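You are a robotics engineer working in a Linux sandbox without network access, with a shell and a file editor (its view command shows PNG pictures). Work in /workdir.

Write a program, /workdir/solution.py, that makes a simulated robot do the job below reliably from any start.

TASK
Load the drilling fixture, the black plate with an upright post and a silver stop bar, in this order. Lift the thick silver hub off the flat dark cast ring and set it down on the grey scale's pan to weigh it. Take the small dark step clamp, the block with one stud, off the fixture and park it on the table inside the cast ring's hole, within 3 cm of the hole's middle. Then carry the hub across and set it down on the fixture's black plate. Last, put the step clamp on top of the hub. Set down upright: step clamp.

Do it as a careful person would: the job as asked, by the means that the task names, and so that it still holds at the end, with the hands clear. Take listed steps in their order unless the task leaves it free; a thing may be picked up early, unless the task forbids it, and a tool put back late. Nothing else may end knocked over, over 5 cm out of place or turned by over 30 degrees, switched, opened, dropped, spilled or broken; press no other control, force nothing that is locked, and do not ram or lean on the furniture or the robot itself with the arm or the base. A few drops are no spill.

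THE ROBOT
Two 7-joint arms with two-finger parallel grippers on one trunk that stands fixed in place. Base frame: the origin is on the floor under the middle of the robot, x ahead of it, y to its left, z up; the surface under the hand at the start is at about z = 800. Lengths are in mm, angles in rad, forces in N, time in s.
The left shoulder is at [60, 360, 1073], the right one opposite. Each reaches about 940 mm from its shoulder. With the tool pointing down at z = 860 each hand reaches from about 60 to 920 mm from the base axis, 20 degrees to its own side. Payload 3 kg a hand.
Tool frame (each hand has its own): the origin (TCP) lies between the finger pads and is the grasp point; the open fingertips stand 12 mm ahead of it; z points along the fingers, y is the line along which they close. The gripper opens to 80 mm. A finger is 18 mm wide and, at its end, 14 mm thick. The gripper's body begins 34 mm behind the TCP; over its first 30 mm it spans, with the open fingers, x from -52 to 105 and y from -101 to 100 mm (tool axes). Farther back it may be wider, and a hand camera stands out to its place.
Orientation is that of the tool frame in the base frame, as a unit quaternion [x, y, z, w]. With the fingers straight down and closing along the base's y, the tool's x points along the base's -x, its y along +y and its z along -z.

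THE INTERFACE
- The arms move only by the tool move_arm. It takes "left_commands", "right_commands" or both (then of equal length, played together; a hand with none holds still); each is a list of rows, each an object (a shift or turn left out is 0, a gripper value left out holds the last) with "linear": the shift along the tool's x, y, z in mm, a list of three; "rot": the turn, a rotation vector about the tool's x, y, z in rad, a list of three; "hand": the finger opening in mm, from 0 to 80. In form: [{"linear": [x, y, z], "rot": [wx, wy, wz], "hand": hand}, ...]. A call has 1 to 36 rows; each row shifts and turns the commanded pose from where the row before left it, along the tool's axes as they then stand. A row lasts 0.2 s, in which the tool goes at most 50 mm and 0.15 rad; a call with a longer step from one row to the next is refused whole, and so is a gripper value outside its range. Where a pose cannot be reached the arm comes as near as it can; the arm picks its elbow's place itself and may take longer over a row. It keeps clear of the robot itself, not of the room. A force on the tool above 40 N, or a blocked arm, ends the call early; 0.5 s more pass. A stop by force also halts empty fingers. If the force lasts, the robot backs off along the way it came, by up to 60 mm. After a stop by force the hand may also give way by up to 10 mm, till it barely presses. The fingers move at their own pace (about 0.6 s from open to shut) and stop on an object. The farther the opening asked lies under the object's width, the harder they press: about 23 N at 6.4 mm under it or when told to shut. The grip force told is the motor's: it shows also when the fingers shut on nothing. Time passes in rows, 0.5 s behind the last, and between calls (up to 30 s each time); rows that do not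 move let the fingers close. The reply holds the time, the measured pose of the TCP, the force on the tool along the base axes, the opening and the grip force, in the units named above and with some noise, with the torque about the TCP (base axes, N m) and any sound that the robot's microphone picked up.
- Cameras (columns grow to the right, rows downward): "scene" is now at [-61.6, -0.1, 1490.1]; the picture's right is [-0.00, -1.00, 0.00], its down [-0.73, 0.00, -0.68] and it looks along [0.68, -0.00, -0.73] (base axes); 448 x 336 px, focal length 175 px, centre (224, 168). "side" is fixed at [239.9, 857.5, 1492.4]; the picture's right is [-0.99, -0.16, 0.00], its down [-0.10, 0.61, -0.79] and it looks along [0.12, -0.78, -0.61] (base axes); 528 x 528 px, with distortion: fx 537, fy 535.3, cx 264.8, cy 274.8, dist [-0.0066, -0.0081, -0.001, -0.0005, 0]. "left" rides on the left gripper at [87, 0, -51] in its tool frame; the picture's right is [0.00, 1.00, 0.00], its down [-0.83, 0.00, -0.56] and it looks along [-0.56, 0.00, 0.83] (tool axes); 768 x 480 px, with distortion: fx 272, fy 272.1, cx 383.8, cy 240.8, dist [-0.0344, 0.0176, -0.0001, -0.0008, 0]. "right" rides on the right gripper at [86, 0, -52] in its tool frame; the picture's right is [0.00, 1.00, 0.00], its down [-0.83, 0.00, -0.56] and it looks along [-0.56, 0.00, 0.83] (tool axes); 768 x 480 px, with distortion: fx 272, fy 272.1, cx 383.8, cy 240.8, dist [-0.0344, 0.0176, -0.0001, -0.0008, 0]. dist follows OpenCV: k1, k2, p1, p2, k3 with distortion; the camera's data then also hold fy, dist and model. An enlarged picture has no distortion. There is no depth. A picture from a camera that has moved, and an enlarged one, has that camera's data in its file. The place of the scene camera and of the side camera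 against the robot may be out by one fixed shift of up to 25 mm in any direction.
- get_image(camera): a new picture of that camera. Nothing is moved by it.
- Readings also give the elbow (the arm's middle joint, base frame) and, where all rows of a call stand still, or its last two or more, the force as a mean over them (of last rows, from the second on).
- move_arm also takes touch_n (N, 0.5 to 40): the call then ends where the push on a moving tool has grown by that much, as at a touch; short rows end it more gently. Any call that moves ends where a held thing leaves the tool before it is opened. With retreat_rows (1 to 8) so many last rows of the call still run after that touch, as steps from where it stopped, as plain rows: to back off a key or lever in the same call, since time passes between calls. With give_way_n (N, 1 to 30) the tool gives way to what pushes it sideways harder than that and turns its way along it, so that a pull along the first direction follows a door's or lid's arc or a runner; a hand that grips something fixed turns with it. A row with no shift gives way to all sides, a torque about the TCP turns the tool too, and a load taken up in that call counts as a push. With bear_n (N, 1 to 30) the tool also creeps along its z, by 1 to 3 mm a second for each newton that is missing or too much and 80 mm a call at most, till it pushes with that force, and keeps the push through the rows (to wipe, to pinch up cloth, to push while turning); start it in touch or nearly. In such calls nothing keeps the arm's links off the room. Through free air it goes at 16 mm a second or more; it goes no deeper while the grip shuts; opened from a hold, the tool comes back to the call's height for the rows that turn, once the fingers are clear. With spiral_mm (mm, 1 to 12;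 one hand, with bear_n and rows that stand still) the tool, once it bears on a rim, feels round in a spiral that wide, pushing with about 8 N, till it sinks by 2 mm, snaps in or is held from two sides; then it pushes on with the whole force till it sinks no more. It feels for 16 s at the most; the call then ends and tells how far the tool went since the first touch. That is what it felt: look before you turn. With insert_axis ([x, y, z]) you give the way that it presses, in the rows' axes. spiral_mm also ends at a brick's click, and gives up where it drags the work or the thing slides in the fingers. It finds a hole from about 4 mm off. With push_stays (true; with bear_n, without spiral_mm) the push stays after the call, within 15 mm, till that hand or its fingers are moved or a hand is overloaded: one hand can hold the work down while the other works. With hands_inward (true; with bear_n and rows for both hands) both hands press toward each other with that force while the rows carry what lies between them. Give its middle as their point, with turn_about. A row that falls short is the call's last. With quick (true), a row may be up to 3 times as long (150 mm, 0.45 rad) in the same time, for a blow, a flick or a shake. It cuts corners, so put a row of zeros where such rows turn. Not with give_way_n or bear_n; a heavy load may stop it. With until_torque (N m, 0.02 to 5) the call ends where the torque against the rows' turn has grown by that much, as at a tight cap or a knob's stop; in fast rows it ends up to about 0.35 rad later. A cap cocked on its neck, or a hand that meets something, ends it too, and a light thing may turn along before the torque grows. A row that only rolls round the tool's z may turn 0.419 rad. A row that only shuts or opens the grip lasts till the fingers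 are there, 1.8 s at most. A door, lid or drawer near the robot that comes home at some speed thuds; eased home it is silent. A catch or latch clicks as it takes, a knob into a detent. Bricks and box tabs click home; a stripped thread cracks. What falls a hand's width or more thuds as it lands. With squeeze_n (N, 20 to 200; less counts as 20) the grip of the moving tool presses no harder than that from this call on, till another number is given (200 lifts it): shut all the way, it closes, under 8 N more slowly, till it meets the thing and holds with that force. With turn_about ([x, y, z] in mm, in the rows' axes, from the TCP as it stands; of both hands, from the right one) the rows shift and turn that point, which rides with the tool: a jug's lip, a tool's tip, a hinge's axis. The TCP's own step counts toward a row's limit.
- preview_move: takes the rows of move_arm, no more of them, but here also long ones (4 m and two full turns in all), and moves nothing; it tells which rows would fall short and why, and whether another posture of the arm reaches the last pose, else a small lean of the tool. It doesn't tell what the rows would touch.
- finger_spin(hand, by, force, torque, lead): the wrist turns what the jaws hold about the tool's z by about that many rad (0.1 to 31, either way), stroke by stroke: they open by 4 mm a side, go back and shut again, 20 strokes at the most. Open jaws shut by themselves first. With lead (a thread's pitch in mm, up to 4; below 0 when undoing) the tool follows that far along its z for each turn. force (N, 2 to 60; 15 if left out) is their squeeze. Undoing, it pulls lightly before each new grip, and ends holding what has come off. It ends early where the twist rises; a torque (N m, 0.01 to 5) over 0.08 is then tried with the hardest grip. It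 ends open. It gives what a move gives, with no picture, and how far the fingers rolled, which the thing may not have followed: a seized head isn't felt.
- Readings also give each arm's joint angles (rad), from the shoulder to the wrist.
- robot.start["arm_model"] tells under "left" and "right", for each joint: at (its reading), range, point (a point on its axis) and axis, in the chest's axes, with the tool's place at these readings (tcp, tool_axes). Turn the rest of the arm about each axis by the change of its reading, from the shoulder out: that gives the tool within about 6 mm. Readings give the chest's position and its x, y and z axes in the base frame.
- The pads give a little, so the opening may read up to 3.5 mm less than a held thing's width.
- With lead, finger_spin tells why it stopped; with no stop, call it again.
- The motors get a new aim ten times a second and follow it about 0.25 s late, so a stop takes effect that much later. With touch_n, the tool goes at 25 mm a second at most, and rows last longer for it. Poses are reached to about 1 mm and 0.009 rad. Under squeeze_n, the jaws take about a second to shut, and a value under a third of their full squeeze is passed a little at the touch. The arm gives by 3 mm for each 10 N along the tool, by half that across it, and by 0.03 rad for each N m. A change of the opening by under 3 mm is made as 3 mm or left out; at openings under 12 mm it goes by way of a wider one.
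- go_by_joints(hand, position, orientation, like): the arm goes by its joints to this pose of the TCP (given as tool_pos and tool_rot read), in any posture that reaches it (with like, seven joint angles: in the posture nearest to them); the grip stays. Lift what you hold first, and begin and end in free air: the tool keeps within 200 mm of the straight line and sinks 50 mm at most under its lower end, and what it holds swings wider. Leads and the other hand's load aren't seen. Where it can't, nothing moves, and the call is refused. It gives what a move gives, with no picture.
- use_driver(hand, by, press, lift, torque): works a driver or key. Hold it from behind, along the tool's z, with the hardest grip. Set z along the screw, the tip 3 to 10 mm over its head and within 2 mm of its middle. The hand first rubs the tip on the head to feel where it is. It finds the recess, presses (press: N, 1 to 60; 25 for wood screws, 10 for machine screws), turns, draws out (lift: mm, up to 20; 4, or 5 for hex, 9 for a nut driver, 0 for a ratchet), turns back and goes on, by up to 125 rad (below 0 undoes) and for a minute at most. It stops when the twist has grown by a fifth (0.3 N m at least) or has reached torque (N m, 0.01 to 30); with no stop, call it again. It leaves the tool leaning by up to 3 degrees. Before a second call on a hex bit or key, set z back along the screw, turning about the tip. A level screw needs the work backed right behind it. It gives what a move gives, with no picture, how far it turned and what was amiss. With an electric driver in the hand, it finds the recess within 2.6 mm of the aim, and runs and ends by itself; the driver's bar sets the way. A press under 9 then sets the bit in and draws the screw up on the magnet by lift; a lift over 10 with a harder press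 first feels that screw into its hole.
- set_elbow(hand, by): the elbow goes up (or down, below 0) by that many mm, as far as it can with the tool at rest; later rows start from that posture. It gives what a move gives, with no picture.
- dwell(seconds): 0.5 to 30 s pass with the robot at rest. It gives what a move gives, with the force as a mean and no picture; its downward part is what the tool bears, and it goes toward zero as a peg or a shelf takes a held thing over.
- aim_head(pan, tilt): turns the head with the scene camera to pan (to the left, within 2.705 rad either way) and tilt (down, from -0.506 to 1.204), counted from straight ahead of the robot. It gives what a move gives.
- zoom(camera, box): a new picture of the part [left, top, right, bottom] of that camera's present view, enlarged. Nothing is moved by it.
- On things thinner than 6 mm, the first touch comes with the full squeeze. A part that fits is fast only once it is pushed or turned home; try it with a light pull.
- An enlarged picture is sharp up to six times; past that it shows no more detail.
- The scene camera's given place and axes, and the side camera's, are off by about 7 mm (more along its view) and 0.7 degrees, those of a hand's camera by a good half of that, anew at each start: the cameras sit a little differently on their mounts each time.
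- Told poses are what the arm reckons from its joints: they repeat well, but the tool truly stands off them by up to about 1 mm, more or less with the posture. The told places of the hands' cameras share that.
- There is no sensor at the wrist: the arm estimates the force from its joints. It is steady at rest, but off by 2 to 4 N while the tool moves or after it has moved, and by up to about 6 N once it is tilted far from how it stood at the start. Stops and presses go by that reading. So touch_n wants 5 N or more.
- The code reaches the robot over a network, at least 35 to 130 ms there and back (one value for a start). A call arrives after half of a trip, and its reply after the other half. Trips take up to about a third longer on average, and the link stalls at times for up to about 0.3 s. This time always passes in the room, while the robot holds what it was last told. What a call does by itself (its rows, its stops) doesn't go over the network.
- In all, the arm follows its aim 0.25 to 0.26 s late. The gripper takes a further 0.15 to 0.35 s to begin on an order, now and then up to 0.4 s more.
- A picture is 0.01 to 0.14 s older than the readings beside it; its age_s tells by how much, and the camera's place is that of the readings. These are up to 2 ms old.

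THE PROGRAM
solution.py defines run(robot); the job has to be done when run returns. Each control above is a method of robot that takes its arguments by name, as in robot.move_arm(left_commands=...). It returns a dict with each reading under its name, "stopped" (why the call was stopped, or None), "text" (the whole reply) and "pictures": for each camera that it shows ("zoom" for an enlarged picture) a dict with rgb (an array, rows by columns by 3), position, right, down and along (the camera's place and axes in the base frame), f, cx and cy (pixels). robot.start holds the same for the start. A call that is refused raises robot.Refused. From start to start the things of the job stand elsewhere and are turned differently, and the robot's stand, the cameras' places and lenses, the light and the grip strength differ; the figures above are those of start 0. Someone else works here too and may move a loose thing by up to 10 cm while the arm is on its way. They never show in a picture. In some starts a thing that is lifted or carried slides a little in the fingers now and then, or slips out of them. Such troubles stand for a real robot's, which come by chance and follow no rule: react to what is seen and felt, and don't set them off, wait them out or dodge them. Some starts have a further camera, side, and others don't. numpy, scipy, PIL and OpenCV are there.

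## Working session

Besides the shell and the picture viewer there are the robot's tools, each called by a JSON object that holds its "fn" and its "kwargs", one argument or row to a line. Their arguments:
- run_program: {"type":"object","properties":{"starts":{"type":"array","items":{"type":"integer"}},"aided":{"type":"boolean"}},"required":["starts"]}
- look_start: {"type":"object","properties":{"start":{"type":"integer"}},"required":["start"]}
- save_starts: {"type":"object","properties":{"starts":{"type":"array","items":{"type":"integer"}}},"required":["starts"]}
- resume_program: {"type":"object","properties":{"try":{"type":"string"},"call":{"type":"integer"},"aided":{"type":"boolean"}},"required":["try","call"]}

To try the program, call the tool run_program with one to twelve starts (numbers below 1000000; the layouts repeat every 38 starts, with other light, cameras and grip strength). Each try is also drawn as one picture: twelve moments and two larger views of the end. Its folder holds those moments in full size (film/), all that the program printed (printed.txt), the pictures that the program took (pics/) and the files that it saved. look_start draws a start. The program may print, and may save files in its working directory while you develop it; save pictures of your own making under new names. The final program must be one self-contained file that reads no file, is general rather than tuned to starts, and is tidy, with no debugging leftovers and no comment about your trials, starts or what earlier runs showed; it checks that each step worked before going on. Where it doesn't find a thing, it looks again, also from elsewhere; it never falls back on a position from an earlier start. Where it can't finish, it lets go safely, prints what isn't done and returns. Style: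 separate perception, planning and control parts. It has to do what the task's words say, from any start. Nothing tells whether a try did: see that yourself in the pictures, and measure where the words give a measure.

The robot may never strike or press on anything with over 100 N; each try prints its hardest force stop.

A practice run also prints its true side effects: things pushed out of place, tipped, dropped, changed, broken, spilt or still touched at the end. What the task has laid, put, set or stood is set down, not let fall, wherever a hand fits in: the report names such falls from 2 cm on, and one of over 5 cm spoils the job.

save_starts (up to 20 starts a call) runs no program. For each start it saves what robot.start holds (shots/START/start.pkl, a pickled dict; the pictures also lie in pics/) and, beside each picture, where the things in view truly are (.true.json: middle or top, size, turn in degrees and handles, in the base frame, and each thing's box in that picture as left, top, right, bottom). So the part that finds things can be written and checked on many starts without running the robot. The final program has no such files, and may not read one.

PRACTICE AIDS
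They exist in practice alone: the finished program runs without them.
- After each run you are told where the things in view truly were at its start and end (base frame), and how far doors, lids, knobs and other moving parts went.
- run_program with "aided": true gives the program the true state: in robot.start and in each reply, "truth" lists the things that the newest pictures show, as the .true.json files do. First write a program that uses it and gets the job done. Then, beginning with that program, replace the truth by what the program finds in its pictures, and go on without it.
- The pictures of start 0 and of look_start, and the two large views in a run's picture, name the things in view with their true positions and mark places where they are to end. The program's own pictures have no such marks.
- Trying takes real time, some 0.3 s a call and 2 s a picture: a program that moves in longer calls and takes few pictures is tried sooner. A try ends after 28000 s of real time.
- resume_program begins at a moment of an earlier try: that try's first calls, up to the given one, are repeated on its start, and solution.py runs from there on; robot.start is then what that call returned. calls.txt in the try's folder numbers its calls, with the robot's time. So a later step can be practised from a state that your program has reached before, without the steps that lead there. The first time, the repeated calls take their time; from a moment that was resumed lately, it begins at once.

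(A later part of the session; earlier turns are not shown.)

```bash
cd /workdir; cat src/e_control.py; cat dev/wrap.py
```

```text
# =============================================================================================
# Control: the robot's arms and cameras
# =============================================================================================

MOST_ROWS = 36
FLYING_STEP, CARRYING_STEP, FEELING_STEP = 42.0, 14.0, 2.5    # mm a row
TURNING_STEP = 0.13                                           # rad a row


class Rig:
    """Moves and pictures in terms of poses in the base frame."""

    def __init__(self, robot, mount_errors):
        self.robot, self.mount_errors = robot, mount_errors
        self.readings = dict(robot.start)
        self.head_view = None

    def call(self, control, **arguments):
        reply = getattr(self.robot, control)(**arguments)
        self.readings.update(reply)
        return reply

    def tool(self, hand):
        return Pose(np.array(self.readings[f"{hand}_tool_pos"], float),
                    Rotation.from_quat(self.readings[f"{hand}_tool_rot"]).as_matrix())

    def opening(self, hand):
        return self.readings[f"{hand}_width"]

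    def upward_force(self, hand):
        return self.readings[f"{hand}_force"][2]

    def rows(self, hand, targets, step, turning=TURNING_STEP):
        poses = [self.tool(hand)]
        for target in targets:
            poses += between(hand, poses[-1], target, step, turning)
        changes = [before.inverse() @ after for before, after in zip(poses, poses[1:])]
        return [{"linear": c.pos.tolist(), "rot": rotvec_of(c.rot).tolist()} for c in changes]

    def move(self, hand, targets, step, opening=None, **guards):
        """Go through some poses; returns why the move was stopped, or None."""
        rows = self.rows(hand, targets, step)
        if opening is not None:
            rows[0]["hand"] = opening
        for k in range(0, len(rows), MOST_ROWS):
            reply = self.call("move_arm", **{f"{hand}_commands": rows[k:k + MOST_ROWS]}, **guards)
            if reply["stopped"]:
                return reply["stopped"]
        return None

    def set_fingers(self, hand, opening):
        self.call("move_arm", **{f"{hand}_commands": [{"hand": opening}]})

    def can_follow(self, hand, targets):
        reply = self.robot.preview_move(**{f"{hand}_commands": self.rows(hand, targets, 200, 0.5)})
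        return "fall short" not in reply["text"]

    def blockers(self):
        parts = []
        for hand, side in SIDES.items():
            tool, elbow = self.tool(hand), np.array(self.readings[f"{hand}_elbow"], float)
            parts += [Body(HAND_BODY + fingers(self.opening(hand)), tool),
                      rod(tool.to_world(-WRIST_TO_TCP * UP), elbow, 70.0),
                      rod(elbow, SHOULDER * [1, side, 1], 70.0)]
        return parts

    def look(self, camera):
        picture = self.call("get_image", camera=camera)["pictures"][camera]
        return View(camera, picture, self.blockers(), self.mount_errors)

    def aim_head(self, pan, tilt):
        self.call("aim_head", pan=pan, tilt=tilt)
        self.head_view = self.look("scene")

    def look_from_head(self, point, width):
        """An enlarged picture of a field so wide round a point."""
        size = self.head_view.size
        half = size / 2 * min(width / self.head_view.mm_per_pixel(point) / size[0], 1.0)
        middle = np.clip(self.head_view.project(point), half, size - half)
        corners = [int(round(c)) for c in (*(middle - half), *(middle + half))]
        picture = self.call("zoom", camera="scene", box=corners)["pictures"]["zoom"]
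        return View("scene", picture, self.blockers(), self.mount_errors)


# =============================================================================================
# Control: the job
# =============================================================================================

WORK_AREA = np.array([580.0, 0.0, NOMINAL_TABLE_Z])
HEAD_TILT = 0.86
OVERVIEWS = ((0.0, 0, 1150), (0.0, -280, 750), (0.0, 280, 750), (-0.5, -450, 1150),
             (0.5, 450, 1150), (0.0, 0, 900))     # head's pan, field's offset to the left, width
SEARCH_RADIUS = 150.0
ATTEMPTS = 8
LEG, MOST_LEGS = 130.0, 24            # a carried thing is looked at after each leg


class Mishap(Exception):
    """Something did not go as planned; the step may be tried again."""


class Stuck(Exception):
    """The job cannot go on."""


class Job:
    def __init__(self, robot):
        self.world = World()
        self.rig = Rig(robot, self.world.mount_errors)
        self.transfer = None          # from closing the grip till its release

    # ---- Free moves ----

    def rise(self, hand):
        tool = self.rig.tool(hand)
        z = travel_height(self.world, tool.rot)
        if tool.pos[2] < z - 5 and self.rig.move(hand, [backed_off(tool, z)], 20.0):
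            raise Mishap("the hand caught on something as it rose")

    def park(self, hand):
        if np.linalg.norm(self.rig.tool(hand).pos - park_pose(hand).pos) > 20:
            self.rise(hand)
            if self.rig.move(hand, [park_pose(hand)], FLYING_STEP):
                raise Mishap("the arm was stopped on its way aside")

    def park_both(self):
        for hand in sorted(SIDES, key=lambda h: -SIDES[h] * self.rig.tool(h).pos[1]):
            self.park(hand)

    def make_way_for(self, hand):
        self.park(next(other for other in SIDES if other != hand))

    def fly(self, hand, target, opening):
        """Bring one hand to a pose above all things."""
        self.make_way_for(hand)
        self.rise(hand)
        if self.rig.move(hand, [target], FLYING_STEP, opening):
            raise Mishap("the arm was stopped on its way")

    def descend(self, hand, target):
        above = backed_off(target, self.rig.tool(hand).pos[2])
        if self.rig.move(hand, [above, target], 10.0, touch_n=10):
            raise Mishap("the hand touched something on its way down")
        if np.linalg.norm(self.rig.tool(hand).pos - target.pos) > 5:
            raise Mishap("the hand fell short of its aim")

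    # ---- Looking ----

    def close_views(self):
        """Pictures of the large things from both hands."""
        poses = self.world.poses
        for hand in SIDES:
            nearer = min(poses["scale"].pos, poses["hub"].pos, key=lambda p: stretch(hand, p))
            targets = [poses["fixture"].pos, nearer, (poses["fixture"].pos + nearer) / 2]
            for tool in lookouts(self.world, hand, targets):
                self.fly(hand, tool, 10)
                yield self.rig.look(hand)

    def survey(self):
        """Find all the things, and from them how the cameras sit."""
        world, rig = self.world, self.rig
        for pan, side, width in OVERVIEWS:
            self.park_both()
            rig.aim_head(pan, HEAD_TILT)
            overview = rig.look_from_head(WORK_AREA + [0, side, 0], width)
            if discover(world, overview, WORK_AREA + [0, side, 0], 0.45 * width):
                views = list(self.close_views())
                if calibrate(world, [overview] + views):
                    break
        else:
            raise Stuck("could not make out the fixture, the scale, the hub and the ring")
        world.poses["clamp"] = world.poses["fixture"].moved(PLATE.z1 * UP)
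        self.find("clamp", views[::3])
        self.review()

    def views_of(self, place):
        """Pictures of a place from several sides, by the nearer hand."""
        hand = min(SIDES, key=lambda hand: stretch(hand, place))
        for tool in lookouts(self.world, hand, [place]):
            self.fly(hand, tool, 10)
            yield self.rig.look(hand)

    def guesses(self, name):
        """Where to look for a thing: where it was last, then wherever the head sees its like."""
        last = self.world.poses[name]
        yield last
        for side in (0, -250, 250):
            self.park_both()
            self.world.poses[name] = last.moved([0, side, 0])
            view = self.rig.look_from_head(self.world.poses[name].pos, 700.0)
            pose = locate(self.world, view, name, 2 * SEARCH_RADIUS)
            if pose is not None:
                yield pose

    def find(self, name, views=()):
        """Bring a thing's pose up to date from these views, or failing them from elsewhere."""
        views = iter(views)
        for guess in self.guesses(name):
            self.world.poses[name] = guess
            for view in chain(views, self.views_of(guess.pos)):
                pose = locate(self.world, view, name, SEARCH_RADIUS)
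                if pose is not None:
                    self.world.poses[name] = pose
                    return
        raise Stuck(f"could not find the {name}")

    def review(self):
        """With the arms aside, see that all is where it was, and map what else is about."""
        self.park_both()
        middle = np.mean([pose.pos for pose in self.world.poses.values()], axis=0)
        view = self.rig.look_from_head(middle + [60, 0, 0], 1000.0)
        for name in self.world.poses:
            if is_there(self.world, view, name) is False:
                self.find(name)
        map_table(self.world, view)

    def keep_track_of(self, name, view):
        """While carrying: follow a thing that has been moved; False if it is lost."""
        world = self.world
        if is_there(world, view, name) is not False:
            return True
        pose = locate(world, view, name, SEARCH_RADIUS, SURE_MATCH)
        if pose is None:
            view = self.rig.look_from_head(world.poses[name].pos, 600.0)
            if is_there(world, view, name):
                return True
            pose = locate(world, view, name, SEARCH_RADIUS, SURE_MATCH)
        world.poses[name] = pose or world.poses[name]
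        return pose is not None

    # ---- Handling ----

    def above(self, tool):
        return backed_off(tool, travel_height(self.world, tool.rot))

    def choose(self, step):
        """The best transfer that the arm can make."""
        for transfer in islice(plan_transfers(self.world, step), 60):
            pick, place = (pose @ transfer.hold.tool
                           for pose in (self.world.poses[step.thing], transfer.target))
            self.make_way_for(transfer.hand)
            if self.rig.can_follow(transfer.hand, [self.above(pick), pick, place]):
                return transfer
        raise Stuck(f"found no way to take hold of the {step.thing} and bring it there")

    def is_holding(self):
        grip = self.transfer.hold.grip
        return grip.least < self.rig.opening(self.transfer.hand) < grip.most

    def pick(self, transfer):
        """Close in on a thing, looking from far and from near, and take hold of it."""
        world, name, hand, hold = self.world, transfer.thing, transfer.hand, transfer.hold
        self.fly(hand, self.above(world.poses[name] @ hold.tool), hold.grip.loose)
        for height, leeway in ((NEAR_LOOK, 12.0), (0.0, 5.0)):
            pose = locate(world, self.rig.look(hand), name, SEARCH_RADIUS)
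            if pose is None:
                raise Mishap(f"the {name} is not in sight")
            world.poses[name], shift = pose, world.poses[name].distance_to(pose)
            aim = pose @ hold.tool
            if shift > leeway or hand_room(world, name, hold.grip, aim) < 0.5:
                raise Mishap(f"the {name} is not where it was")
            self.descend(hand, backed_off(aim, aim.pos[2] + height))
        self.transfer = transfer
        self.rig.set_fingers(hand, hold.grip.tight)
        if not self.is_holding():
            raise Mishap(f"the fingers missed the {name}")

    def carry(self, target, step=None):
        """Bring the held thing, low all the way, to just above a target, and return that.

        With a step, the target follows the step's support. A thing that has slid far in the
        fingers, or has met something, goes to the nearest place where it can rest instead.
        """
        world, rig, transfer = self.world, self.rig, self.transfer
        name, hand, hold = transfer.thing, transfer.hand, transfer.hold
        in_trouble, turns = False, 0
        held = rig.tool(hand).inverse() @ world.poses[name]
        leg = [rig.tool(hand).moved(CARRY_CLEARANCE * UP)]
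        for _ in range(MOST_LEGS):
            stopped = rig.move(hand, leg, CARRYING_STEP)
            tool = rig.tool(hand)
            world.poses[name] = tool @ held
            if not self.is_holding():
                raise Mishap(f"the {name} slipped out of the fingers")
            view = rig.look(hand)
            thing = world.poses[name] = locate_held(world, view, name, tool, held) or tool @ held
            held = tool.inverse() @ thing
            if not in_trouble:
                astray = step and not self.keep_track_of(step.support, view)
                target = replace(target, pos=step.goal(world)) if step else target
                slid = np.linalg.norm((held @ hold.tool).pos) > hold.grip.slide
                if slid or stopped or astray:
                    spot = refuge(world, name, replace(target, pos=thing.pos),
                                  [] if astray else [target.pos])
                    target, in_trouble = replace(target, pos=spot), True
            rotvec = turn_needed(name, thing, target)
            if np.linalg.norm(rotvec) > hold.grip.swing and turns < 3:
                leg, turns = plan_turn(world, transfer, tool, held, rotvec), turns + 1
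            elif gap(thing.pos, target.pos) > 2.5:
                route = plan_route(world, transfer, tool, held, target.pos)
                leg = [tool.moved(p - thing.pos) for p in first_leg(route, LEG, CARRYING_STEP)]
            else:
                return target
        raise Mishap(f"the {name} did not get to its place")

    def lower(self, depth):
        """Lower the held thing by about so much, till something bears it; returns how far."""
        hand = self.transfer.hand
        start, force = self.rig.tool(hand), self.rig.upward_force(hand)
        sag = 0.3 * max(-force, 0.0)
        if depth > 25:
            self.rig.move(hand, [start.moved((10 - depth) * UP)], 10.0, touch_n=8)
        for beyond in (4.0, 8.0, 12.0):
            stopped = self.rig.move(hand, [start.moved(-(depth + sag + beyond) * UP)],
                                    FEELING_STEP, touch_n=8)
            if stopped or self.rig.upward_force(hand) > force + 15:
                break
        return start.pos[2] - self.rig.tool(hand).pos[2]

    def deliver(self, step):
        """Carry the held thing, and let go only once it rests at the height of its place.

        If something is in that place, the thing goes back to where it came from.
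        """
        world, name = self.world, step.thing
        onward = self.transfer.target, step if self.transfer.to_goal else None
        for way in (onward, onward, onward, (world.poses[name],)):
            z = self.carry(*way).pos[2]
            start = world.poses[name]
            world.poses[name] = start.moved(-self.lower(start.pos[2] - z) * UP)
            if not self.is_holding():
                raise Mishap(f"the {name} slipped out of the fingers")
            if abs(world.poses[name].pos[2] - z) < 7:
                return self.release()
        raise Mishap(f"something is in the {name}'s place")

    def release(self):
        transfer, self.transfer = self.transfer, None
        self.rig.set_fingers(transfer.hand, transfer.hold.grip.loose)
        self.rise(transfer.hand)

    def let_go(self):
        """Put down whatever is held where it is, and take the hands up."""
        if self.transfer:
            name = self.transfer.thing
            if self.is_holding():
                thing = Body(SHAPES[name], self.world.poses[name])
                self.lower(max(thing.bottom - self.world.rest_height(name, thing.pose), 0.0))
            self.release()
        for hand in SIDES:
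            self.rise(hand)

    # ---- The steps ----

    def work(self, step):
        """Do one step; it counts once the thing has been set down and is seen in its place."""
        for _ in range(ATTEMPTS):
            transfer, set_down = self.choose(step), False
            try:
                self.pick(transfer)
                self.deliver(step)
                set_down = True
            except Mishap as mishap:
                print(f"{step.words}: {mishap}")
                self.let_go()
            self.find(step.thing, [self.rig.look(transfer.hand)])
            self.review()
            if set_down and step.is_done(self.world):
                return
        raise Stuck(f"too many attempts to {step.words}")


def run(robot):
    job, todo = Job(robot), list(STEPS)
    try:
        job.survey()
        while todo:
            job.work(todo[0])
            print("done:", todo.pop(0).words)
        todo = [step for step in STEPS[-2:] if not step.is_done(job.world)]
    except (Stuck, Mishap, robot.Refused) as reason:
        print("giving up:", reason)
        with suppress(Mishap, robot.Refused):
            job.let_go()
            job.park_both()
    for step in todo:
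        print("not done:", step.words)


# ---- dev wrapper ----
_run=run
def run(robot):
    import sys,pickle,time,traceback,builtins
    np.set_printoptions(precision=1,suppress=True,linewidth=200)
    log=open('log.txt','w'); rec=[]; truth={}; T0=time.time(); J=[None]; now=[0]
    NAMES={'drilling fixture':'fixture','parts scale':'scale','cast ring blank':'ring','aluminium hub':'hub','step clamp':'clamp','spare chuck jaw':'jaw'}
    HH={'fixture':70,'scale':9,'ring':8,'hub':30,'clamp':25,'jaw':20}
    def L(*a): builtins.print('%6.1f'%now[0],*a,file=log,flush=True)
    def watch(r):
        t=r.get('truth')
        if t is None: return
        for o in (t['things'] if isinstance(t,dict) else t):
            k=NAMES.get(o['name'])
            if k:
                v=(np.array(o['centre'])-HH[k]*UP,o['yaw'],o['tilt'])
                if k not in truth or np.linalg.norm(v[0]-truth[k][0])>1.5 or abs(v[1]-truth[k][1])>2 or abs(v[2]-truth[k][2])>1: L('      >>',k,v)
                truth[k]=v
    def err(k,p):
        if p is None: return 'None'
        if k not in truth: return str(p.pos)
        yaw=np.degrees(np.arctan2(p.rot[1,0],p.rot[0,0]))+90-truth[k][1]
        return 'err%s yaw%.1f tilt%.1f/%d'%(p.pos-truth[k][0],(yaw+180)%360-180 if k not in('hub','ring') else 0,np.degrees(p.tilt),truth[k][2])
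    class W:
        start=robot.start; Refused=robot.Refused
        def __getattr__(s,n):
            def f(**kw):
                r=getattr(robot,n)(**kw); now[0]=r.get('t',now[0])
                if n=='move_arm':
                    h='left' if 'left_commands' in kw else 'right'
                    L('  move',h,len(kw[h+'_commands']),r[h+'_tool_pos'],'F',r[h+'_force'],'w',r[h+'_width'],r[h+'_grip_force'],kw.get('touch_n',''),r['stopped'] or '')
                elif n=='preview_move':
                    if 'fall short' in r['text']: L('  preview',r['text'][:300])
                else: L('  '+n,kw)
                watch(r)
                if r.get('pictures'):
                    w=J[0].world
                    rec.append(dict(t=now[0],call=n,kw=kw,reply={k:v for k,v in r.items() if k not in('text','truth')},truth=dict(truth),errs=dict(w.mount_errors),table_z=w.table_z,poses={k:(p.pos,p.rot) for k,p in w.poses.items()},grasped=J[0].transfer and (J[0].transfer.hand,J[0].transfer.thing),readings={k:v for k,v in J[0].rig.readings.items() if k.startswith(('left_','right_'))}))
                    L('    pic',len(rec)-1)
                return r
            return f
    G=globals()
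    def wrapf(n,show):
        f=G[n]
        def g(*a,**k):
            t=time.process_time(); r=f(*a,**k); s=show(r,*a)
            if s: L('   ',n,s,'%.1fs'%(time.process_time()-t))
            return r
        G[n]=g
    def q(w,v,n,p):
        if p is None: return ''
        f=match_edges(v,SHAPES[n],p,w.things(n),1.2); return 'm%.2f s%.2f'%(f.match,f.shown)
    wrapf('locate',lambda r,w,v,n,*a:'%s %s %s %s'%(v.camera,n,err(n,r),q(w,v,n,r)))
    wrapf('locate_held',lambda r,w,v,n,t,h:'%s %s %s change%s'%(n,err(n,r),q(w,v,n,r),None if r is None else r.pos-(t@h).pos))
    wrapf('is_there',lambda r,w,v,n:'%s %s %s %s'%(v.camera,n,r,q(w,v,n,w.poses[n])))
    wrapf('discover',lambda r,w,*a:' '.join(k+err(k,p) for k,p in w.poses.items()))
    wrapf('calibrate',lambda r,w,*a:str(r)+' '+' '.join(k+' '+err(k,p) for k,p in w.poses.items()))
    wrapf('map_table',lambda r,w,*a:str([(b.pose.pos[:2]-w.poses['fixture'].pos[:2],round(b.solids[0].half_x),round(b.solids[0].half_y)) for b in w.clutter]))
    wrapf('refuge',lambda r,*a:str(r))
    wrapf('plan_turn',lambda r,*a:str(r[-1].pos))
    i0=Job.__init__
    def init(s,r): J[0]=s; i0(s,r)
    Job.__init__=init
    c0=Job.choose
    def choose(s,st):
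        t0=time.process_time(); t=c0(s,st); p=s.world.poses[st.thing]@t.hold.tool; e=t.target@t.hold.tool
        L('CHOOSE',st.words,t.hand,'open %d yaw %.2f>%.2f lean %.2f>%.2f room %.1f'%(t.hold.grip.loose,yaw_of(p),yaw_of(e),np.arcsin(p.rot[2,0]),np.arcsin(e.rot[2,0]),hand_room(s.world,st.thing,t.hold.grip,p)),t.to_goal,t.target.pos,'tilt %.0f'%np.degrees(t.target.tilt),'%.1fs'%(time.process_time()-t0)); return t
    Job.choose=choose
    def P(*a): L('PRINT',*a); builtins.print(*a)
    G['print']=P
    watch(robot.start)
    def resumed(run,pic,first,thing,hand):
        d=pickle.load(open('/workdir/runs/%s/rec.pkl'%run,'rb'))[pic]
        def survey(s):
            w=s.world; w.mount_errors.update(d['errs']); w.table_z=d['table_z']; w.poses.update({k:Pose(*p) for k,p in d['poses'].items()})
            s.rig.aim_head(0.0,HEAD_TILT)
            w.poses[thing]=s.rig.tool(hand)@(FakeTool(d,hand).inverse()@w.poses[thing])
            s.transfer=Transfer(thing,hand,holds(thing)[0],None,False); s.let_go(); s.find(thing,[s.rig.look(hand)]); s.review()
        def FakeTool(d,h): return Pose(np.array(d['readings'][h+'_tool_pos']),Rotation.from_quat(d['readings'][h+'_tool_rot']).as_matrix())
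        Job.survey=survey; G['STEPS']=STEPS[first:]
    def drops(plan):
        rng=np.random.default_rng(int(abs(robot.start['left_tool_pos'][1])*10+time.time())%100000)
        w0=Job.work
        def drop(s,st,place):
            fake=replace(st,place=place)
            L('DROP',st.words,place)
            for _ in range(3):
                t=s.choose(fake); s.pick(t)
                if t.to_goal: break
                s.deliver(fake); s.find(st.thing,[s.rig.look(t.hand)]); s.review()
            s.carry(t.target)
            s.rig.move(t.hand,[s.rig.tool(t.hand).moved(rng.uniform(0,8)*UP)],10,10 if st.thing=='hub' else 60)
            s.rig.set_fingers(t.hand,10 if st.thing=='hub' else 60); s.release(); s.find(st.thing,[s.rig.look(t.hand)]); s.review()
            P('dropped',st.thing,truth.get(st.thing),'->',err(st.thing,s.world.poses[st.thing]))
        def work(s,st):
            k=[q.words for q in STEPS].index(st.words)
            for _ in range(plan[k]):
                a=rng.uniform(-1.9,0.6)
                place=[np.array([rng.uniform(20,60),-rng.uniform(80,115),18]),np.array([0,0,16])+rng.uniform(95,135)*np.array([np.cos(a+1.6),np.sin(a+1.6),0]),
                       np.array([rng.uniform(80,110),rng.uniform(-30,40),25]),np.array([0,0,60])+rng.uniform(76,100)*np.array([np.cos(a),np.sin(a),0])][k]
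                try: drop(s,st,place)
                except Mishap as m: P('drop mishap',m); s.let_go(); s.find(st.thing); s.review()
                if k==3: w0(s,st); P('recovered')
            if k<3 or not plan[k]: w0(s,st)
        Job.work=work
    #HOOK
    try: _run(W())
    except Exception: L(traceback.format_exc()); builtins.print(traceback.format_exc()[-900:])
    finally:
        builtins.print('sim %.0fs real %.0fs cpu %.0fs pics %d'%(now[0],time.time()-T0,time.process_time(),len(rec)))
        pickle.dump(rec,open('rec.pkl','wb'))
```

```bash
cd /workdir; for s in 44 47; do echo "=== $s"; grep -v -E "get_image|is_there|pic " runs/016_start$s/log.txt | awk '/DROP/{f=1} f' | cut -c1-190 | tail -n +1 | head -120; done | head -250
```

```text
=== 44
 172.3 DROP put the clamp on the hub [ 12.1 -91.8  60. ]
 172.3 CHOOSE put the clamp on the hub right open 36 yaw 0.00>0.00 lean 0.00>-0.00 room 18.8 True [476.1  56.4 885.1] tilt 0 1.3s
 177.5   move right 13 [547.7, -43.5, 974.2] F [-0.8, 0.9, -0.8] w 35.9 0.1  
 177.5     locate right clamp err[-0.6  0.1  0.1] yaw0.1 tilt0.0/0 m0.84 s1.00 0.7s
 182.9   move right 11 [549.0, -44.4, 880.4] F [-0.2, 0.8, -0.2] w 35.9 0.0 10 
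 182.9     locate right clamp err[-0.3  0.5  0.1] yaw0.1 tilt0.0/0 m0.90 s1.00 1.0s
 186.5   move right 6 [548.6, -43.1, 836.1] F [-1.0, 1.2, 0.4] w 35.9 0.0 10 
 187.8   move right 1 [548.6, -43.1, 836.0] F [-0.8, 1.0, 0.2] w 17.8 27.7  
 188.6   move right 1 [548.4, -43.9, 847.0] F [-1.2, -0.2, -5.2] w 17.8 28.2  
 188.6       >> clamp (array([549., -64., 811.]), 90.0, 0)
 188.6     locate_held clamp err[-0.1  0.6  0.9] yaw0.3 tilt1.4/0 m0.83 s0.78 change[0.4 0.8 0.9] 0.1s
 191.0   move right 8 [485.7, 9.7, 875.8] F [-0.2, 0.5, -5.6] w 17.8 27.8  
 191.0       >> clamp (array([486., -10., 840.]), 90.0, 0)
 191.0     locate_held clamp err[-0.1  0.8  0.1] yaw0.4 tilt1.2/0 m0.80 s0.78 change[-0.3 -0.4 -0.6] 0.1s
 193.6   move right 9 [475.7, 76.3, 933.0] F [-1.8, 0.2, -5.3] w 17.8 27.8  
 193.6       >> clamp (array([477.,  56., 897.]), 90.0, 0)
 193.6     locate_held clamp err[-0.8  0.6  0.8] yaw0.5 tilt1.3/0 m0.78 s0.79 change[0.3 0.3 0.4] 0.1s
 195.1   move right 1 [475.3, 75.9, 937.4] F [-0.1, -2.0, 0.2] w 60.4 0.8  
 195.1       >> clamp (array([479.,  47., 875.]), 91.0, 28)
 195.8   move right 1 [475.3, 75.9, 937.3] F [0.3, -2.2, 0.3] w 60.4 1.0  
 196.9   move right 1 [475.4, 75.8, 937.0] F [-1.4, -1.2, -0.1] w 36.8 1.2  
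 196.9       >> clamp (array([479.,  52., 881.]), 92.0, 13)
 198.1   move right 3 [474.8, 75.9, 983.1] F [-0.6, 0.9, -0.3] w 36.4 0.1  
 198.1       >> clamp (array([410.,  16., 795.]), -173.0, 90)
 198.1     locate right clamp None  21.3s
 223.8   move right 15 [382.7, -499.5, 1179.5] F [0.0, 0.5, -0.2] w 36.4 0.2  
 226.7   move left 12 [511.0, 57.8, 1010.5] F [-1.9, 1.7, -1.2] w 9.4 0.0  
 226.7     locate left clamp None  19.3s
 249.1   move left 12 [475.8, 61.1, 1009.7] F [-2.2, 0.9, 0.6] w 9.4 0.0  
 249.1     locate left clamp err[-3.2 25.3 24.2] yaw-20.5 tilt89.0/90 m0.82 s0.93 22.8s
 275.6   move left 12 [378.3, 499.9, 1178.2] F [-3.1, 1.9, -0.4] w 9.4 0.0  
 275.6   zoom {'camera': 'scene', 'box': [87, 91, 290, 243]}
 275.6     map_table [(array([346.3,   8.1]), 59, 25)] 0.3s
 275.6 PRINT dropped clamp (array([410.,  16., 795.]), -173.0, 90) -> err[-3.2 25.3 24.2] yaw-20.5 tilt89.0/90
 275.6 CHOOSE put the clamp on the hub left open 36 yaw -1.46>-1.47 lean 0.86>-0.70 room 4.3 True [464.  148.1 885.1] tilt 0 0.2s
 280.6   move left 13 [392.1, 1.7, 979.9] F [-3.6, 0.2, 0.6] w 35.5 0.0  
 280.6     locate left clamp err[-3.1 25.5 25.1] yaw126.7 tilt91.1/90 m0.78 s1.00 0.5s
 287.4   move left 13 [389.8, 0.0, 863.7] F [-2.7, 0.8, -0.3] w 35.5 0.1 10 
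 287.4     locate left clamp err[-4.3 26.  27.4] yaw-140.7 tilt94.0/90 m0.76 s1.00 0.6s
 287.4 PRINT put the clamp on the hub: the clamp is not where it was
 289.8   move left 6 [387.5, -0.4, 978.9] F [-3.4, 0.2, -0.2] w 35.5 0.0  
 289.8     locate left clamp err[-4.6 25.6 28.5] yaw-129.9 tilt92.6/90 m0.72 s0.90 1.0s
 295.1   move left 14 [378.4, 499.5, 1180.6] F [-0.9, -0.2, -0.3] w 35.5 0.2  
 295.1   zoom {'camera': 'scene', 'box': [87, 91, 290, 243]}
 295.1     map_table [(array([346. ,   8.2]), 59, 25)] 0.5s
 295.1 CHOOSE put the clamp on the hub left open 36 yaw -1.46>-1.52 lean 0.92>-0.70 room 4.7 True [464.  148.1 885.1] tilt 0 0.1s
 300.3   move left 14 [397.9, 2.9, 980.4] F [-1.8, 1.3, 0.5] w 35.5 0.0  
 300.3     locate left clamp err[-2.9 25.7 26.6] yaw169.9 tilt92.8/90 m0.76 s0.88 0.7s
 307.4   move left 13 [391.1, 0.3, 865.1] F [-1.4, 1.6, 1.0] w 35.5 0.1 10 
 307.4     locate left clamp err[-3.6 26.6 25.3] yaw-171.8 tilt95.0/90 m0.79 s1.00 0.6s
 307.4 PRINT put the clamp on the hub: the clamp is not where it was
 309.9   move left 6 [390.6, 0.5, 979.0] F [-0.6, 0.0, -0.8] w 35.5 0.2  
 309.9     locate left clamp err[-2.9 26.  26.4] yaw132.5 tilt92.9/90 m0.75 s0.92 1.0s
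 314.5   move left 14 [380.1, 499.7, 1181.7] F [-2.4, 1.8, 1.4] w 35.5 0.1  
 314.5   zoom {'camera': 'scene', 'box': [87, 91, 290, 243]}
 314.5     map_table [(array([346.3,   8.3]), 59, 25)] 0.4s
 314.5 CHOOSE put the clamp on the hub right open 36 yaw 1.68>-0.00 lean -0.05>-0.00 room 4.4 False [395.6 -84.9 820.1] tilt 90 2.5s
 320.9   move right 13 [380.6, 5.7, 977.0] F [0.0, -0.7, 0.4] w 36.4 0.1  
 320.9     locate right clamp err[-3.9 25.2 26.1] yaw-134.3 tilt90.4/90 m0.81 s1.00 0.4s
 327.6   move right 14 [390.1, 7.3, 866.7] F [-1.5, -0.3, 0.1] w 36.4 0.0 10 
 327.6       >> clamp (array([344.,   8., 795.]), -174.0, 90)
 327.6     locate right clamp err[-3.8 25.4 25.8] yaw50.4 tilt90.0/90 m0.81 s0.92 19.9s
 327.6 PRINT put the clamp on the hub: the clamp is not where it was
 349.4   move right 6 [390.8, 7.2, 974.4] F [-0.6, -0.2, -1.2] w 36.4 0.2  
 349.4     locate right clamp err[-4.  25.2 26.2] yaw112.0 tilt90.2/90 m0.73 s1.00 0.3s
 353.1   move right 14 [379.9, -499.5, 1181.4] F [-0.3, 0.6, -0.4] w 36.4 0.1  
 353.1   zoom {'camera': 'scene', 'box': [86, 92, 291, 246]}
 353.1     map_table [(array([143.3, 416.1]), 155, 56), (array([343.6,   7.2]), 60, 25), (array([470.3, 576.5]), 99, 55), (array([446.3, 115.4]), 551, 124), (array([435. , 525.3]), 23, 38)] 
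 353.1 CHOOSE put the clamp on the hub left open 36 yaw -1.47>-1.46 lean 0.88>-0.70 room 5.1 True [464.  148.1 885.1] tilt 0 0.1s
 357.9   move left 14 [321.8, -7.6, 979.8] F [-1.7, 2.3, 1.1] w 35.5 0.1  
 357.9     locate left clamp err[-3.4 25.4 23.2] yaw140.1 tilt91.7/90 m0.84 s0.94 0.4s
 357.9 PRINT put the clamp on the hub: the clamp is not where it was
 357.9     locate left clamp err[-3.4 25.4 23.3] yaw138.8 tilt91.7/90 m0.85 s0.94 0.4s
 363.0   move left 14 [380.3, 498.1, 1180.7] F [-0.9, 0.0, 0.0] w 35.5 0.0  
 363.0   zoom {'camera': 'scene', 'box': [86, 92, 291, 246]}
 363.0     map_table [(array([101.1, 427.3]), 118, 46), (array([201.1, 483.3]), 30, 21), (array([256.1, 448.5]), 40, 25), (array([343.6,   7.5]), 60, 24), (array([320.4, 549.5]), 25, 15), (a
 363.0 CHOOSE put the clamp on the hub right open 36 yaw 1.67>-0.00 lean -0.03>-0.00 room 3.7 False [402.3 -89.2 820.1] tilt 90 4.1s
 371.6   move right 13 [320.2, -0.2, 976.9] F [-0.3, -0.8, -0.2] w 36.4 0.1  
 371.6     locate right clamp err[-4.1 25.7 25.1] yaw131.7 tilt90.4/90 m0.77 s1.00 0.8s
 377.8   move right 13 [323.6, -1.1, 864.1] F [-1.4, 0.2, 0.5] w 36.4 0.1 10 
 377.8     locate right clamp err[-4.2 25.5 25.9] yaw-160.3 tilt90.7/90 m0.85 s0.87 0.4s
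 380.8   move right 6 [324.0, -1.0, 820.5] F [-1.2, 0.5, -0.1] w 36.4 0.0 10 
 382.0   move right 1 [324.1, -1.0, 820.6] F [-0.3, 0.4, 0.0] w 17.7 28.1  
 382.7   move right 1 [323.4, -1.3, 831.4] F [-1.5, -0.5, -4.4] w 17.7 28.2  
 382.7       >> clamp (array([342.,   8., 806.]), -173.0, 90)
 382.7     locate_held clamp None  changeNone 0.1s
 382.7     plan_turn [323.4  -1.3 831.4] 0.1s
 387.1   move right 18 [323.7, -1.2, 833.1] F [-0.9, 0.7, -6.1] w 17.6 27.4  
 387.1       >> clamp (array([331., -21., 807.]), 90.0, 90)
 387.1     locate_held clamp None  changeNone 0.1s
 389.7   move right 7 [368.9, -69.3, 832.4] F [-1.2, -0.1, -5.3] w 17.6 28.4  
 389.7       >> clamp (array([376., -89., 806.]), 90.0, 89)
 389.7     locate_held clamp None  changeNone 0.1s
 392.0   move right 8 [369.4, -68.9, 820.9] F [-1.9, 0.3, -3.4] w 17.6 27.9 8 stopped in row 8 (right hand): the force on the tool changed by as much as was asked; the commanded pose now lie
 392.0       >> clamp (array([377., -89., 795.]), 90.0, 90)
 393.1   move right 1 [369.3, -69.9, 820.9] F [-2.4, 0.3, 1.0] w 35.5 0.0  
 395.3   move right 8 [369.8, -70.4, 975.4] F [-1.0, 0.0, -0.1] w 35.5 0.0  
 395.3     locate right clamp err[23.9 -0.2 26. ] yaw144.6 tilt90.8/90 m0.81 s1.00 0.5s
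 398.8   move right 12 [380.2, -500.0, 1179.9] F [-1.7, 0.2, -0.6] w 35.5 0.0  
 398.8   zoom {'camera': 'scene', 'box': [92, 90, 296, 244]}
 398.8     map_table [(array([345.3,   7.5]), 62, 25)] 1.6s
 398.8 CHOOSE put the clamp on the hub left open 36 yaw -3.14>-3.13 lean 0.89>-0.70 room 4.5 True [464.  148.1 885.1] tilt 0 0.2s
 407.1   move left 25 [361.3, -67.1, 977.6] F [-0.8, 0.9, 2.0] w 35.5 0.0  
 407.1     locate left clamp None  21.4s
 407.1 PRINT put the clamp on the hub: the clamp is not in sight
 407.1     locate left clamp err[24.3 -0.6 26.4] yaw174.4 tilt92.5/90 m0.76 s0.91 0.6s
 434.9   move left 25 [380.4, 501.1, 1178.3] F [-0.8, 2.2, 1.1] w 35.5 0.0  
 434.9   zoom {'camera': 'scene', 'box': [92, 90, 296, 244]}
 434.9     map_table [(array([343.7,   6.9]), 60, 25)] 0.1s
 434.9 CHOOSE put the clamp on the hub left open 36 yaw 3.14>-3.14 lean 0.92>-0.70 room 4.2 True [464.  148.1 885.1] tilt 0 0.1s
 441.2   move left 25 [361.6, -68.7, 976.8] F [0.8, 0.1, 2.3] w 35.5 0.1  
 441.2     locate left clamp err[-95.9  45.6  11.8] yaw-1.0 tilt16.9/90 m0.77 s0.60 6.0s
 441.2 PRINT put the clamp on the hub: the clamp is not where it was
 441.2     locate left clamp err[-95.2  45.4  14.1] yaw-0.9 tilt15.7/90 m0.78 s0.60 0.5s
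 453.5   move left 25 [378.8, 500.3, 1179.0] F [-2.6, -0.6, 1.5] w 35.5 0.0  
 453.5   zoom {'camera': 'scene', 'box': [88, 94, 295, 249]}
 457.5   move right 12 [306.6, -45.3, 1004.2] F [-0.4, 0.7, -1.0] w 9.3 0.0  
 457.5     locate right clamp None  20.3s
 481.6   move right 12 [278.0, -86.1, 1000.9] F [-0.2, 0.5, 0.5] w 9.3 0.2  
 481.6     locate right clamp None  23.3s
=== 47
 184.0 DROP put the clamp on the hub [ 54.6 -55.8  60. ]
 184.0 CHOOSE put the clamp on the hub right open 36 yaw 0.00>0.00 lean 0.00>-0.00 room 18.5 True [518.8  -5.4 884.7] tilt 0 1.2s
 189.6   move right 11 [550.2, -142.8, 975.5] F [1.1, 0.9, 0.0] w 35.8 0.0  
 189.6     locate right clamp err[-0.1  0.1 -0.3] yaw0.1 tilt0.0/0 m0.82 s1.00 0.7s
 195.8   move right 11 [549.2, -139.5, 880.0] F [0.4, 0.8, -1.2] w 35.8 0.0 10 
 195.8     locate right clamp err[-0.  -0.3 -0.3] yaw0.2 tilt0.0/0 m0.88 s1.00 1.0s
 199.6   move right 6 [550.5, -141.0, 834.8] F [1.5, 0.7, 0.2] w 35.8 0.1 10 
 200.9   move right 1 [550.4, -141.1, 834.8] F [1.4, 0.6, 0.2] w 17.9 33.2  
 201.7   move right 1 [550.0, -141.7, 846.8] F [1.1, 0.1, -6.1] w 17.9 33.2  
 201.7       >> clamp (array([ 549., -162.,  812.]), 90.0, 0)
 201.7     locate_held clamp err[ 1.4 -0.  -0.3] yaw0.2 tilt1.7/0 m0.83 s0.77 change[ 0.8 -0.1  0.1] 0.1s
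 204.7   move right 9 [549.9, -50.3, 884.8] F [1.9, -0.4, -4.8] w 17.9 33.6  
 204.7       >> clamp (array([549., -70., 850.]), 90.0, 0)
 204.7     locate_held clamp err[ 1.1 -0.   0.3] yaw0.9 tilt3.2/0 m0.85 s0.77 change[-0.2  0.6  0.6] 0.1s
 207.7   move right 10 [518.1, 14.3, 932.9] F [0.1, 0.1, -5.9] w 17.9 33.4  
 207.7       >> clamp (array([517.,  -6., 898.]), 90.0, 0)
 207.7     locate_held clamp err[ 1.7  0.1 -0.3] yaw0.1 tilt2.0/0 m0.82 s0.77 change[ 0.4 -0.4 -0.8] 0.1s
 209.2   move right 1 [518.3, 13.9, 939.7] F [0.2, 1.2, -1.0] w 60.5 0.1  
 209.2       >> clamp (array([518.,  -6., 885.]), 90.0, 0)
 210.1   move right 1 [518.2, 13.9, 939.6] F [0.2, 1.3, -1.2] w 60.5 0.0  
 211.3   move right 1 [518.2, 13.9, 939.6] F [0.4, 1.3, -1.2] w 36.4 0.0  
 212.5   move right 3 [518.5, 13.9, 982.8] F [1.8, -0.1, -1.7] w 36.4 0.1  
 212.5     locate right clamp err[-0.1 -0.3 -0.3] yaw0.0 tilt0.0/0 m0.83 s1.00 0.8s
 216.9   move right 14 [379.2, -499.0, 1181.4] F [0.6, -0.2, -2.2] w 36.4 0.1  
 216.9   zoom {'camera': 'scene', 'box': [108, 82, 316, 237]}
 216.9     map_table [(array([338.1,   5.2]), 24, 68)] 0.2s
 216.9 PRINT dropped clamp (array([518.,  -6., 885.]), 90.0, 0) -> err[-0.1 -0.3 -0.3] yaw0.0 tilt0.0/0
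 216.9 CHOOSE put the clamp on the hub left open 36 yaw 0.00>0.00 lean 0.00>-0.00 room 20.0 True [464.3  50.4 884.7] tilt 0 1.1s
 222.1   move left 13 [518.7, 13.9, 974.3] F [-1.4, -0.2, -0.5] w 36.1 0.1  
 222.1     locate left clamp err[ 0.4 -0.2 -0.3] yaw-0.2 tilt0.0/0 m0.81 s1.00 0.8s
 224.3   move left 2 [518.5, 14.1, 965.3] F [-0.4, -0.3, -0.6] w 36.1 0.0 10 
 224.3     locate left clamp err[ 0.  -0.1 -0.3] yaw-0.2 tilt0.0/0 m0.84 s1.00 1.0s
 228.1   move left 6 [518.7, 13.5, 920.7] F [-1.2, -0.6, 0.8] w 36.1 0.0 10 
 229.3   move left 1 [518.7, 13.7, 920.7] F [-1.8, 0.1, 0.5] w 17.9 32.8  
 230.2   move left 1 [517.8, 14.2, 932.7] F [-1.7, 0.0, -6.9] w 17.9 33.2  
 230.2       >> clamp (array([517.,  -6., 897.]), 90.0, 1)
 230.2     locate_held clamp err[ 0.8  0.6 -1. ] yaw-0.7 tilt2.1/1 m0.84 s0.79 change[ 0.7 -0.9 -0.6] 0.1s
 232.5   move left 6 [464.9, 70.6, 934.1] F [-0.4, 0.0, -6.0] w 17.9 32.6  
 232.5       >> clamp (array([464.,  50., 898.]), 90.0, 1)
 232.5     locate_held clamp err[ 0.6 -0.1 -0.3] yaw-0.8 tilt1.9/1 m0.82 s0.79 change[-0.4 -0.   0.3] 0.1s
 235.3   move left 8 [465.8, 70.7, 920.7] F [-1.8, -0.3, -2.7] w 17.9 33.0 8 stopped in row 8 (left hand): the force on the tool changed by as much as was asked; the commanded pose now lies 
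 235.3       >> clamp (array([465.,  50., 885.]), 90.0, 0)
 236.5   move left 1 [465.3, 70.7, 920.7] F [-1.2, -0.3, -0.3] w 35.8 0.0  
 237.8   move left 3 [464.9, 70.8, 974.1] F [-0.7, -1.1, -1.1] w 35.8 0.0  
 237.8     locate left clamp err[ 0.8  0.4 -0.3] yaw0.0 tilt0.0/0 m0.89 s1.00 0.5s
 241.5   move left 12 [382.2, 500.0, 1181.1] F [0.1, -2.3, -1.9] w 35.8 0.1  
 241.5   zoom {'camera': 'scene', 'box': [105, 83, 314, 240]}
 241.5     map_table [(array([337.5,   4.6]), 24, 70)] 0.1s
 241.5 PRINT recovered
 241.5 DROP put the clamp on the hub [  5.5 -82.2  60. ]
 241.5 CHOOSE put the clamp on the hub left open 36 yaw 0.00>0.00 lean -0.00>-0.00 room 20.0 True [469.7 -31.9 884.7] tilt 0 1.1s
 246.3   move left 12 [463.2, 71.7, 973.8] F [-0.6, 0.2, -1.1] w 35.8 0.0  
 246.3     locate left clamp err[ 0.6  0.3 -0.3] yaw0.1 tilt0.0/0 m0.87 s1.00 0.7s
 248.3   move left 2 [465.4, 69.8, 964.1] F [-2.1, 0.8, -1.6] w 35.8 0.0 10 
 248.3     locate left clamp err[ 0.6  0.3 -0.3] yaw0.0 tilt0.0/0 m0.89 s1.00 0.9s
 251.9   move left 6 [464.5, 70.1, 920.5] F [-1.5, -2.2, 0.0] w 35.8 0.0 10 
 253.2   move left 1 [464.5, 70.4, 920.2] F [-1.7, -1.7, 0.2] w 17.9 32.5  
 254.0   move left 1 [464.4, 70.2, 931.5] F [0.1, -0.3, -6.4] w 17.9 33.1  
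 254.0       >> clamp (array([464.,  50., 896.]), 90.0, 0)
 254.0     locate_held clamp err[ 1.2 -0.1  0.1] yaw0.6 tilt1.1/0 m0.76 s0.77 change[ 0.8 -0.3  1.1] 0.9s
 257.0   move left 6 [468.9, -11.3, 932.2] F [-0.8, 0.5, -6.3] w 17.9 33.1  
 257.0       >> clamp (array([469., -31., 897.]), 90.0, 0)
 257.0     locate_held clamp err[ 1.   0.5 -0.3] yaw0.3 tilt1.8/0 m0.82 s0.78 change[ 0.2  0.2 -1. ] 0.1s
 258.6   move left 1 [469.7, -11.3, 937.9] F [-0.8, -2.1, -0.5] w 60.5 0.4  
 258.6       >> clamp (array([471., -42., 881.]), 89.0, 24)
 259.4   move left 1 [469.6, -11.1, 937.5] F [-0.9, -2.2, -0.4] w 60.5 0.7  
 260.6   move left 1 [469.5, -11.2, 937.5] F [-1.1, -1.7, -1.3] w 35.6 0.3  
 260.6       >> clamp (array([470., -36., 884.]), 90.0, 9)
 261.9   move left 3 [469.3, -11.2, 982.4] F [-0.9, -0.1, -2.8] w 35.6 0.3  
 261.9       >> clamp (array([ 424., -116.,  795.]), -124.0, 90)
 261.9     locate left clamp err[-20.7  14.5  24.5] yaw75.1 tilt89.8/90 m0.83 s1.00 23.9s
 289.3   move left 14 [378.3, 499.2, 1180.5] F [0.9, -0.6, -1.7] w 35.6 0.0  
 289.3   zoom {'camera': 'scene', 'box': [112, 87, 321, 243]}
 289.3     map_table [(array([339.2,   2.2]), 24, 68)] 0.2s
 289.3 PRINT dropped clamp (array([ 424., -116.,  795.]), -124.0, 90) -> err[-20.7  14.5  24.5] yaw75.1 tilt89.8/90
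 289.3 CHOOSE put the clamp on the hub right open 36 yaw -0.59>3.14 lean 0.17>0.18 room 3.3 False [ 393.8 -185.6  819.7] tilt 90 4.0s
 296.8   move right 10 [417.7, -138.4, 977.0] F [1.0, -0.5, -1.0] w 36.4 0.0  
 296.8     locate right clamp None  22.3s
 296.8 PRINT put the clamp on the hub: the clamp is not in sight
 296.8     locate right clamp None  20.4s
 341.7   move right 6 [431.2, -102.0, 1002.0] F [1.4, 1.4, 0.3] w 10.4 0.1  
 341.7     locate right clamp None  19.3s
 364.1   move right 12 [400.5, -139.0, 1001.5] F [1.4, 0.9, 0.1] w 10.4 0.0  
 364.1     locate right clamp err[-21.   15.1  23. ] yaw-55.4 tilt89.8/90 m0.84 s1.00 0.4s
 367.7   move right 12 [378.5, -500.1, 1180.8] F [1.0, 0.9, -1.8] w 10.4 0.0  
 367.7   zoom {'camera': 'scene', 'box': [112, 87, 321, 243]}
 367.7     map_table [(array([339.2,   2.3]), 24, 68)] 0.1s
 367.7 CHOOSE put the clamp on the hub right open 36 yaw -0.60>3.14 lean 0.35>0.35 room 3.1 False [ 393.7 -185.3  819.7] tilt 90 3.5s
 374.4   move right 10 [420.3, -137.1, 977.3] F [0.6, 0.1, -1.0] w 36.4 0.1  
 374.4     locate right clamp None  25.4s
 374.4 PRINT put the clamp on the hub: the clamp is not in sight
 374.4     locate right clamp None  20.9s
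 422.7   move right 5 [430.7, -101.2, 1003.5] F [1.2, 0.0, -0.5] w 10.4 0.0  
 422.7     locate right clamp None  20.6s
 446.4   move right 12 [400.2, -139.1, 1000.7] F [-0.1, 1.0, -2.8] w 10.4 0.1  
 446.4     locate right clamp err[-21.   15.4  22.5] yaw2.1 tilt89.8/90 m0.82 s1.00 0.4s
 450.0   move right 12 [377.9, -500.1, 1181.9] F [0.9, 0.4, -2.5] w 10.4 0.0  
 450.0   zoom {'camera': 'scene', 'box': [112, 87, 321, 243]}
 450.0     map_table [(array([339.2,   2.4]), 24, 68)] 0.1s
 450.0 CHOOSE put the clamp on the hub right open 36 yaw -0.60>3.14 lean 0.35>0.35 room 3.2 False [ 393.6 -185.1  819.7] tilt 90 4.1s
 457.5   move right 10 [419.0, -136.5, 976.0] F [1.6, 2.6, -1.4] w 36.4 0.0  
 457.5     locate right clamp None  22.6s
 457.5 PRINT put the clamp on the hub: the clamp is not in sight
 457.5     locate right clamp None  19.9s
 501.9   move right 5 [429.7, -101.5, 1002.7] F [1.7, 2.9, -0.9] w 10.4 0.1  
 501.9     locate right clamp err[ 3.2 15.  55.4] yaw-0.3 tilt136.8/90 m0.72 s1.00 21.0s
 525.9   move right 11 [379.7, -499.2, 1182.5] F [0.8, -1.4, -1.6] w 10.4 0.1  
 525.9   zoom {'camera': 'scene', 'box': [111, 85, 321, 242]}
 529.4   move right 11 [458.0, -101.3, 1001.3] F [0.5, -0.6, -1.9] w 10.4 0.0  
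 529.4     locate right clamp None  30.8s
 562.5   move right 12 [426.4, -124.0, 1001.3] F [2.1, 0.7, -0.8] w 10.4 0.1  
 562.5     locate right clamp err[-21.4  15.3  22.8] yaw-127.3 tilt90.5/90 m0.82 s1.00 38.4s
 562.5     map_table [(array([347.1,   2.4]), 24, 60)] 0.2s
 562.5 CHOOSE put the clamp on the hub right open 36 yaw -0.60>3.14 lean 0.18>0.18 room 4.0 False [ 393.4 -185.2  819.7] tilt 90 7.2s
 596.8   move right 17 [420.7, -134.9, 976.7] F [1.4, 0.8, -0.7] w 36.4 0.0  
 596.8     locate right clamp None  22.8s
 596.8 PRINT put the clamp on the hub: the clamp is not in sight
 596.8     locate right clamp None  22.1s
 643.8   move right 6 [428.5, -100.5, 1003.1] F [1.9, 0.7, -2.4] w 10.4 0.1  
 643.8     locate right clamp None  19.4s
```

```bash
cd /workdir; cat dev/rec.py; cat dev/t10.py; cat dev/t11.py; cat dev/sub.py; grep -n -A1 -E "^ *(353.1|407.1|441.2|382.7|198.1|226.7) +(get_image|zoom)" runs/016_start44/log.txt | grep pic;  grep -n -A3 -E "^ *(296.8|341.7|501.9) +(get_image|zoom)" runs/016_start47/log.txt | grep pic
```

```text
exec(open('/workdir/dev/load.py').read())
np.set_printoptions(precision=1,suppress=True,linewidth=200)
class FakeRig(Rig):
    def __init__(s,reply,errs): s.readings=reply; s.mount_errors=errs
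def recview(R,i,errs):
    d=R[i]; key='zoom' if d['call']=='zoom' else d['kw']['camera']
    v=View('scene' if key=='zoom' else key,d['reply']['pictures'][key],[],errs)
    if 'readings' in d: v.blockers=FakeRig(d['readings'],errs).blockers()
    elif v.camera!='scene':
        g=d['grasped']; op=10 if not g else (33 if g[1]=='hub' else 18)
        v.blockers=[Body(HAND_BODY+fingers(op),v.told@HAND_CAMERA.inverse())]
    return v
def tposes(d): return {k:Pose(v[0],turn(np.radians(v[1]-90)*UP)) for k,v in d['truth'].items() if k in SHAPES}
def recworld(d):
    w=World(); w.mount_errors.update(d['errs']); w.table_z=d['table_z']; w.poses={k:Pose(*p) for k,p in d['poses'].items()}; return w
def err(k,p,T):
    if p is None: return k+' None'
    e=p.pos-T[k].pos; r=np.degrees(rotvec_of(p.rot@T[k].rot.T))
    return '%s%s%s'%(k[:3],e,'' if k in('hub','ring') else '%.1f'%r[2])
exec(open('/workdir/dev/rec.py').read())
ims=[]
for run in sys.argv[1:]:
    R=pickle.load(open('runs/%s/rec.pkl'%run,'rb'))
    for i in [k for k,d in enumerate(R) if d['call']=='get_image' and abs(d['truth']['clamp'][2])>60][:4]:
        w=recworld(R[i]); v=recview(R,i,w.mount_errors); t=time.time()
        p=locate(w,v,'clamp',150); c=R[i]['truth']['clamp']
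        f=p and match_edges(v,SHAPES['clamp'],p,w.things('clamp'),1.2)
        print(run,i,p and (p.to_world(25*UP)-c[0]-25*UP,round(np.degrees(p.tilt)),c[2],round(f.match,2),round(f.shown,2)),'%.0fs'%(time.time()-t),flush=True)
        ims.append(cv2.resize(draw(v,[f] if f else []),(768,480)))
ims+=[ims[0]*0]*(len(ims)%2)
save('m_%s.png'%sys.argv[1],np.vstack([np.hstack(ims[k:k+2]) for k in range(0,len(ims),2)]))
exec(open('/workdir/dev/rec.py').read())
for run,i in ((40,58),(41,56),(42,85),(43,58)):
    R=pickle.load(open('runs/015_start%d/rec.pkl'%run,'rb')); w=recworld(R[i])
    k=[k for k,d in enumerate(R[:i]) if d['call']=='zoom'][-1]; w0=recworld(R[k]); map_table(w0,recview(R,k,w.mount_errors)); w.table_corners,w.clutter=w0.table_corners,w0.clutter
    try: w.poses['clamp']=Pose(*pickle.load(open('/tmp/fallen%d.pkl'%run,'rb')))
    except FileNotFoundError:
        p=w.poses['clamp']=locate(w,recview(R,i,w.mount_errors),'clamp',150); pickle.dump((p.pos,p.rot),open('/tmp/fallen%d.pkl'%run,'wb'))
    print(run,len(holds('clamp')))
    for n in range(4):
        t0=time.time(); t=next(plan_transfers(w,STEPS[3]),None)
        if t is None: print('  none',time.time()-t0); break
        p=w.poses['clamp']@t.hold.tool; e=t.target@t.hold.tool
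        print('  ',t.hand,'open %d yaw %.2f>%.2f lean %.2f>%.2f room %.1f %.1f'%(t.hold.grip.loose,yaw_of(p),yaw_of(e),np.arcsin(p.rot[2,0]),np.arcsin(e.rot[2,0]),hand_room(w,'clamp',t.hold.grip,p),hand_room(w,'clamp',t.hold.grip,e)),t.hold.tool.pos,t.to_goal,t.target.pos-w.poses['fixture'].pos,'up',t.target.rot[2],'%.1fs'%(time.time()-t0),flush=True)
        w.poses['clamp']=t.target
        if t.to_goal: break
def sub(p,pairs):
    s=open(p).read()
    for a,b in pairs:
        if isinstance(a,tuple):
            i=s.index(a[0]); j=s.index(a[1],i); s=s[:i]+b+s[j:]
        else:
            assert a in s,(p,a); s=s.replace(a,b)
    open(p,'w').write(s)
244- 198.1     pic 39
249- 226.7     pic 40
328- 353.1     pic 54
367- 382.7     pic 60
399- 407.1     pic 65
403- 407.1     pic 66
417- 441.2     pic 68
421- 441.2     pic 69
339- 296.8     pic 53
343- 296.8     pic 54
347- 341.7     pic 55
399- 501.9     pic 65
```

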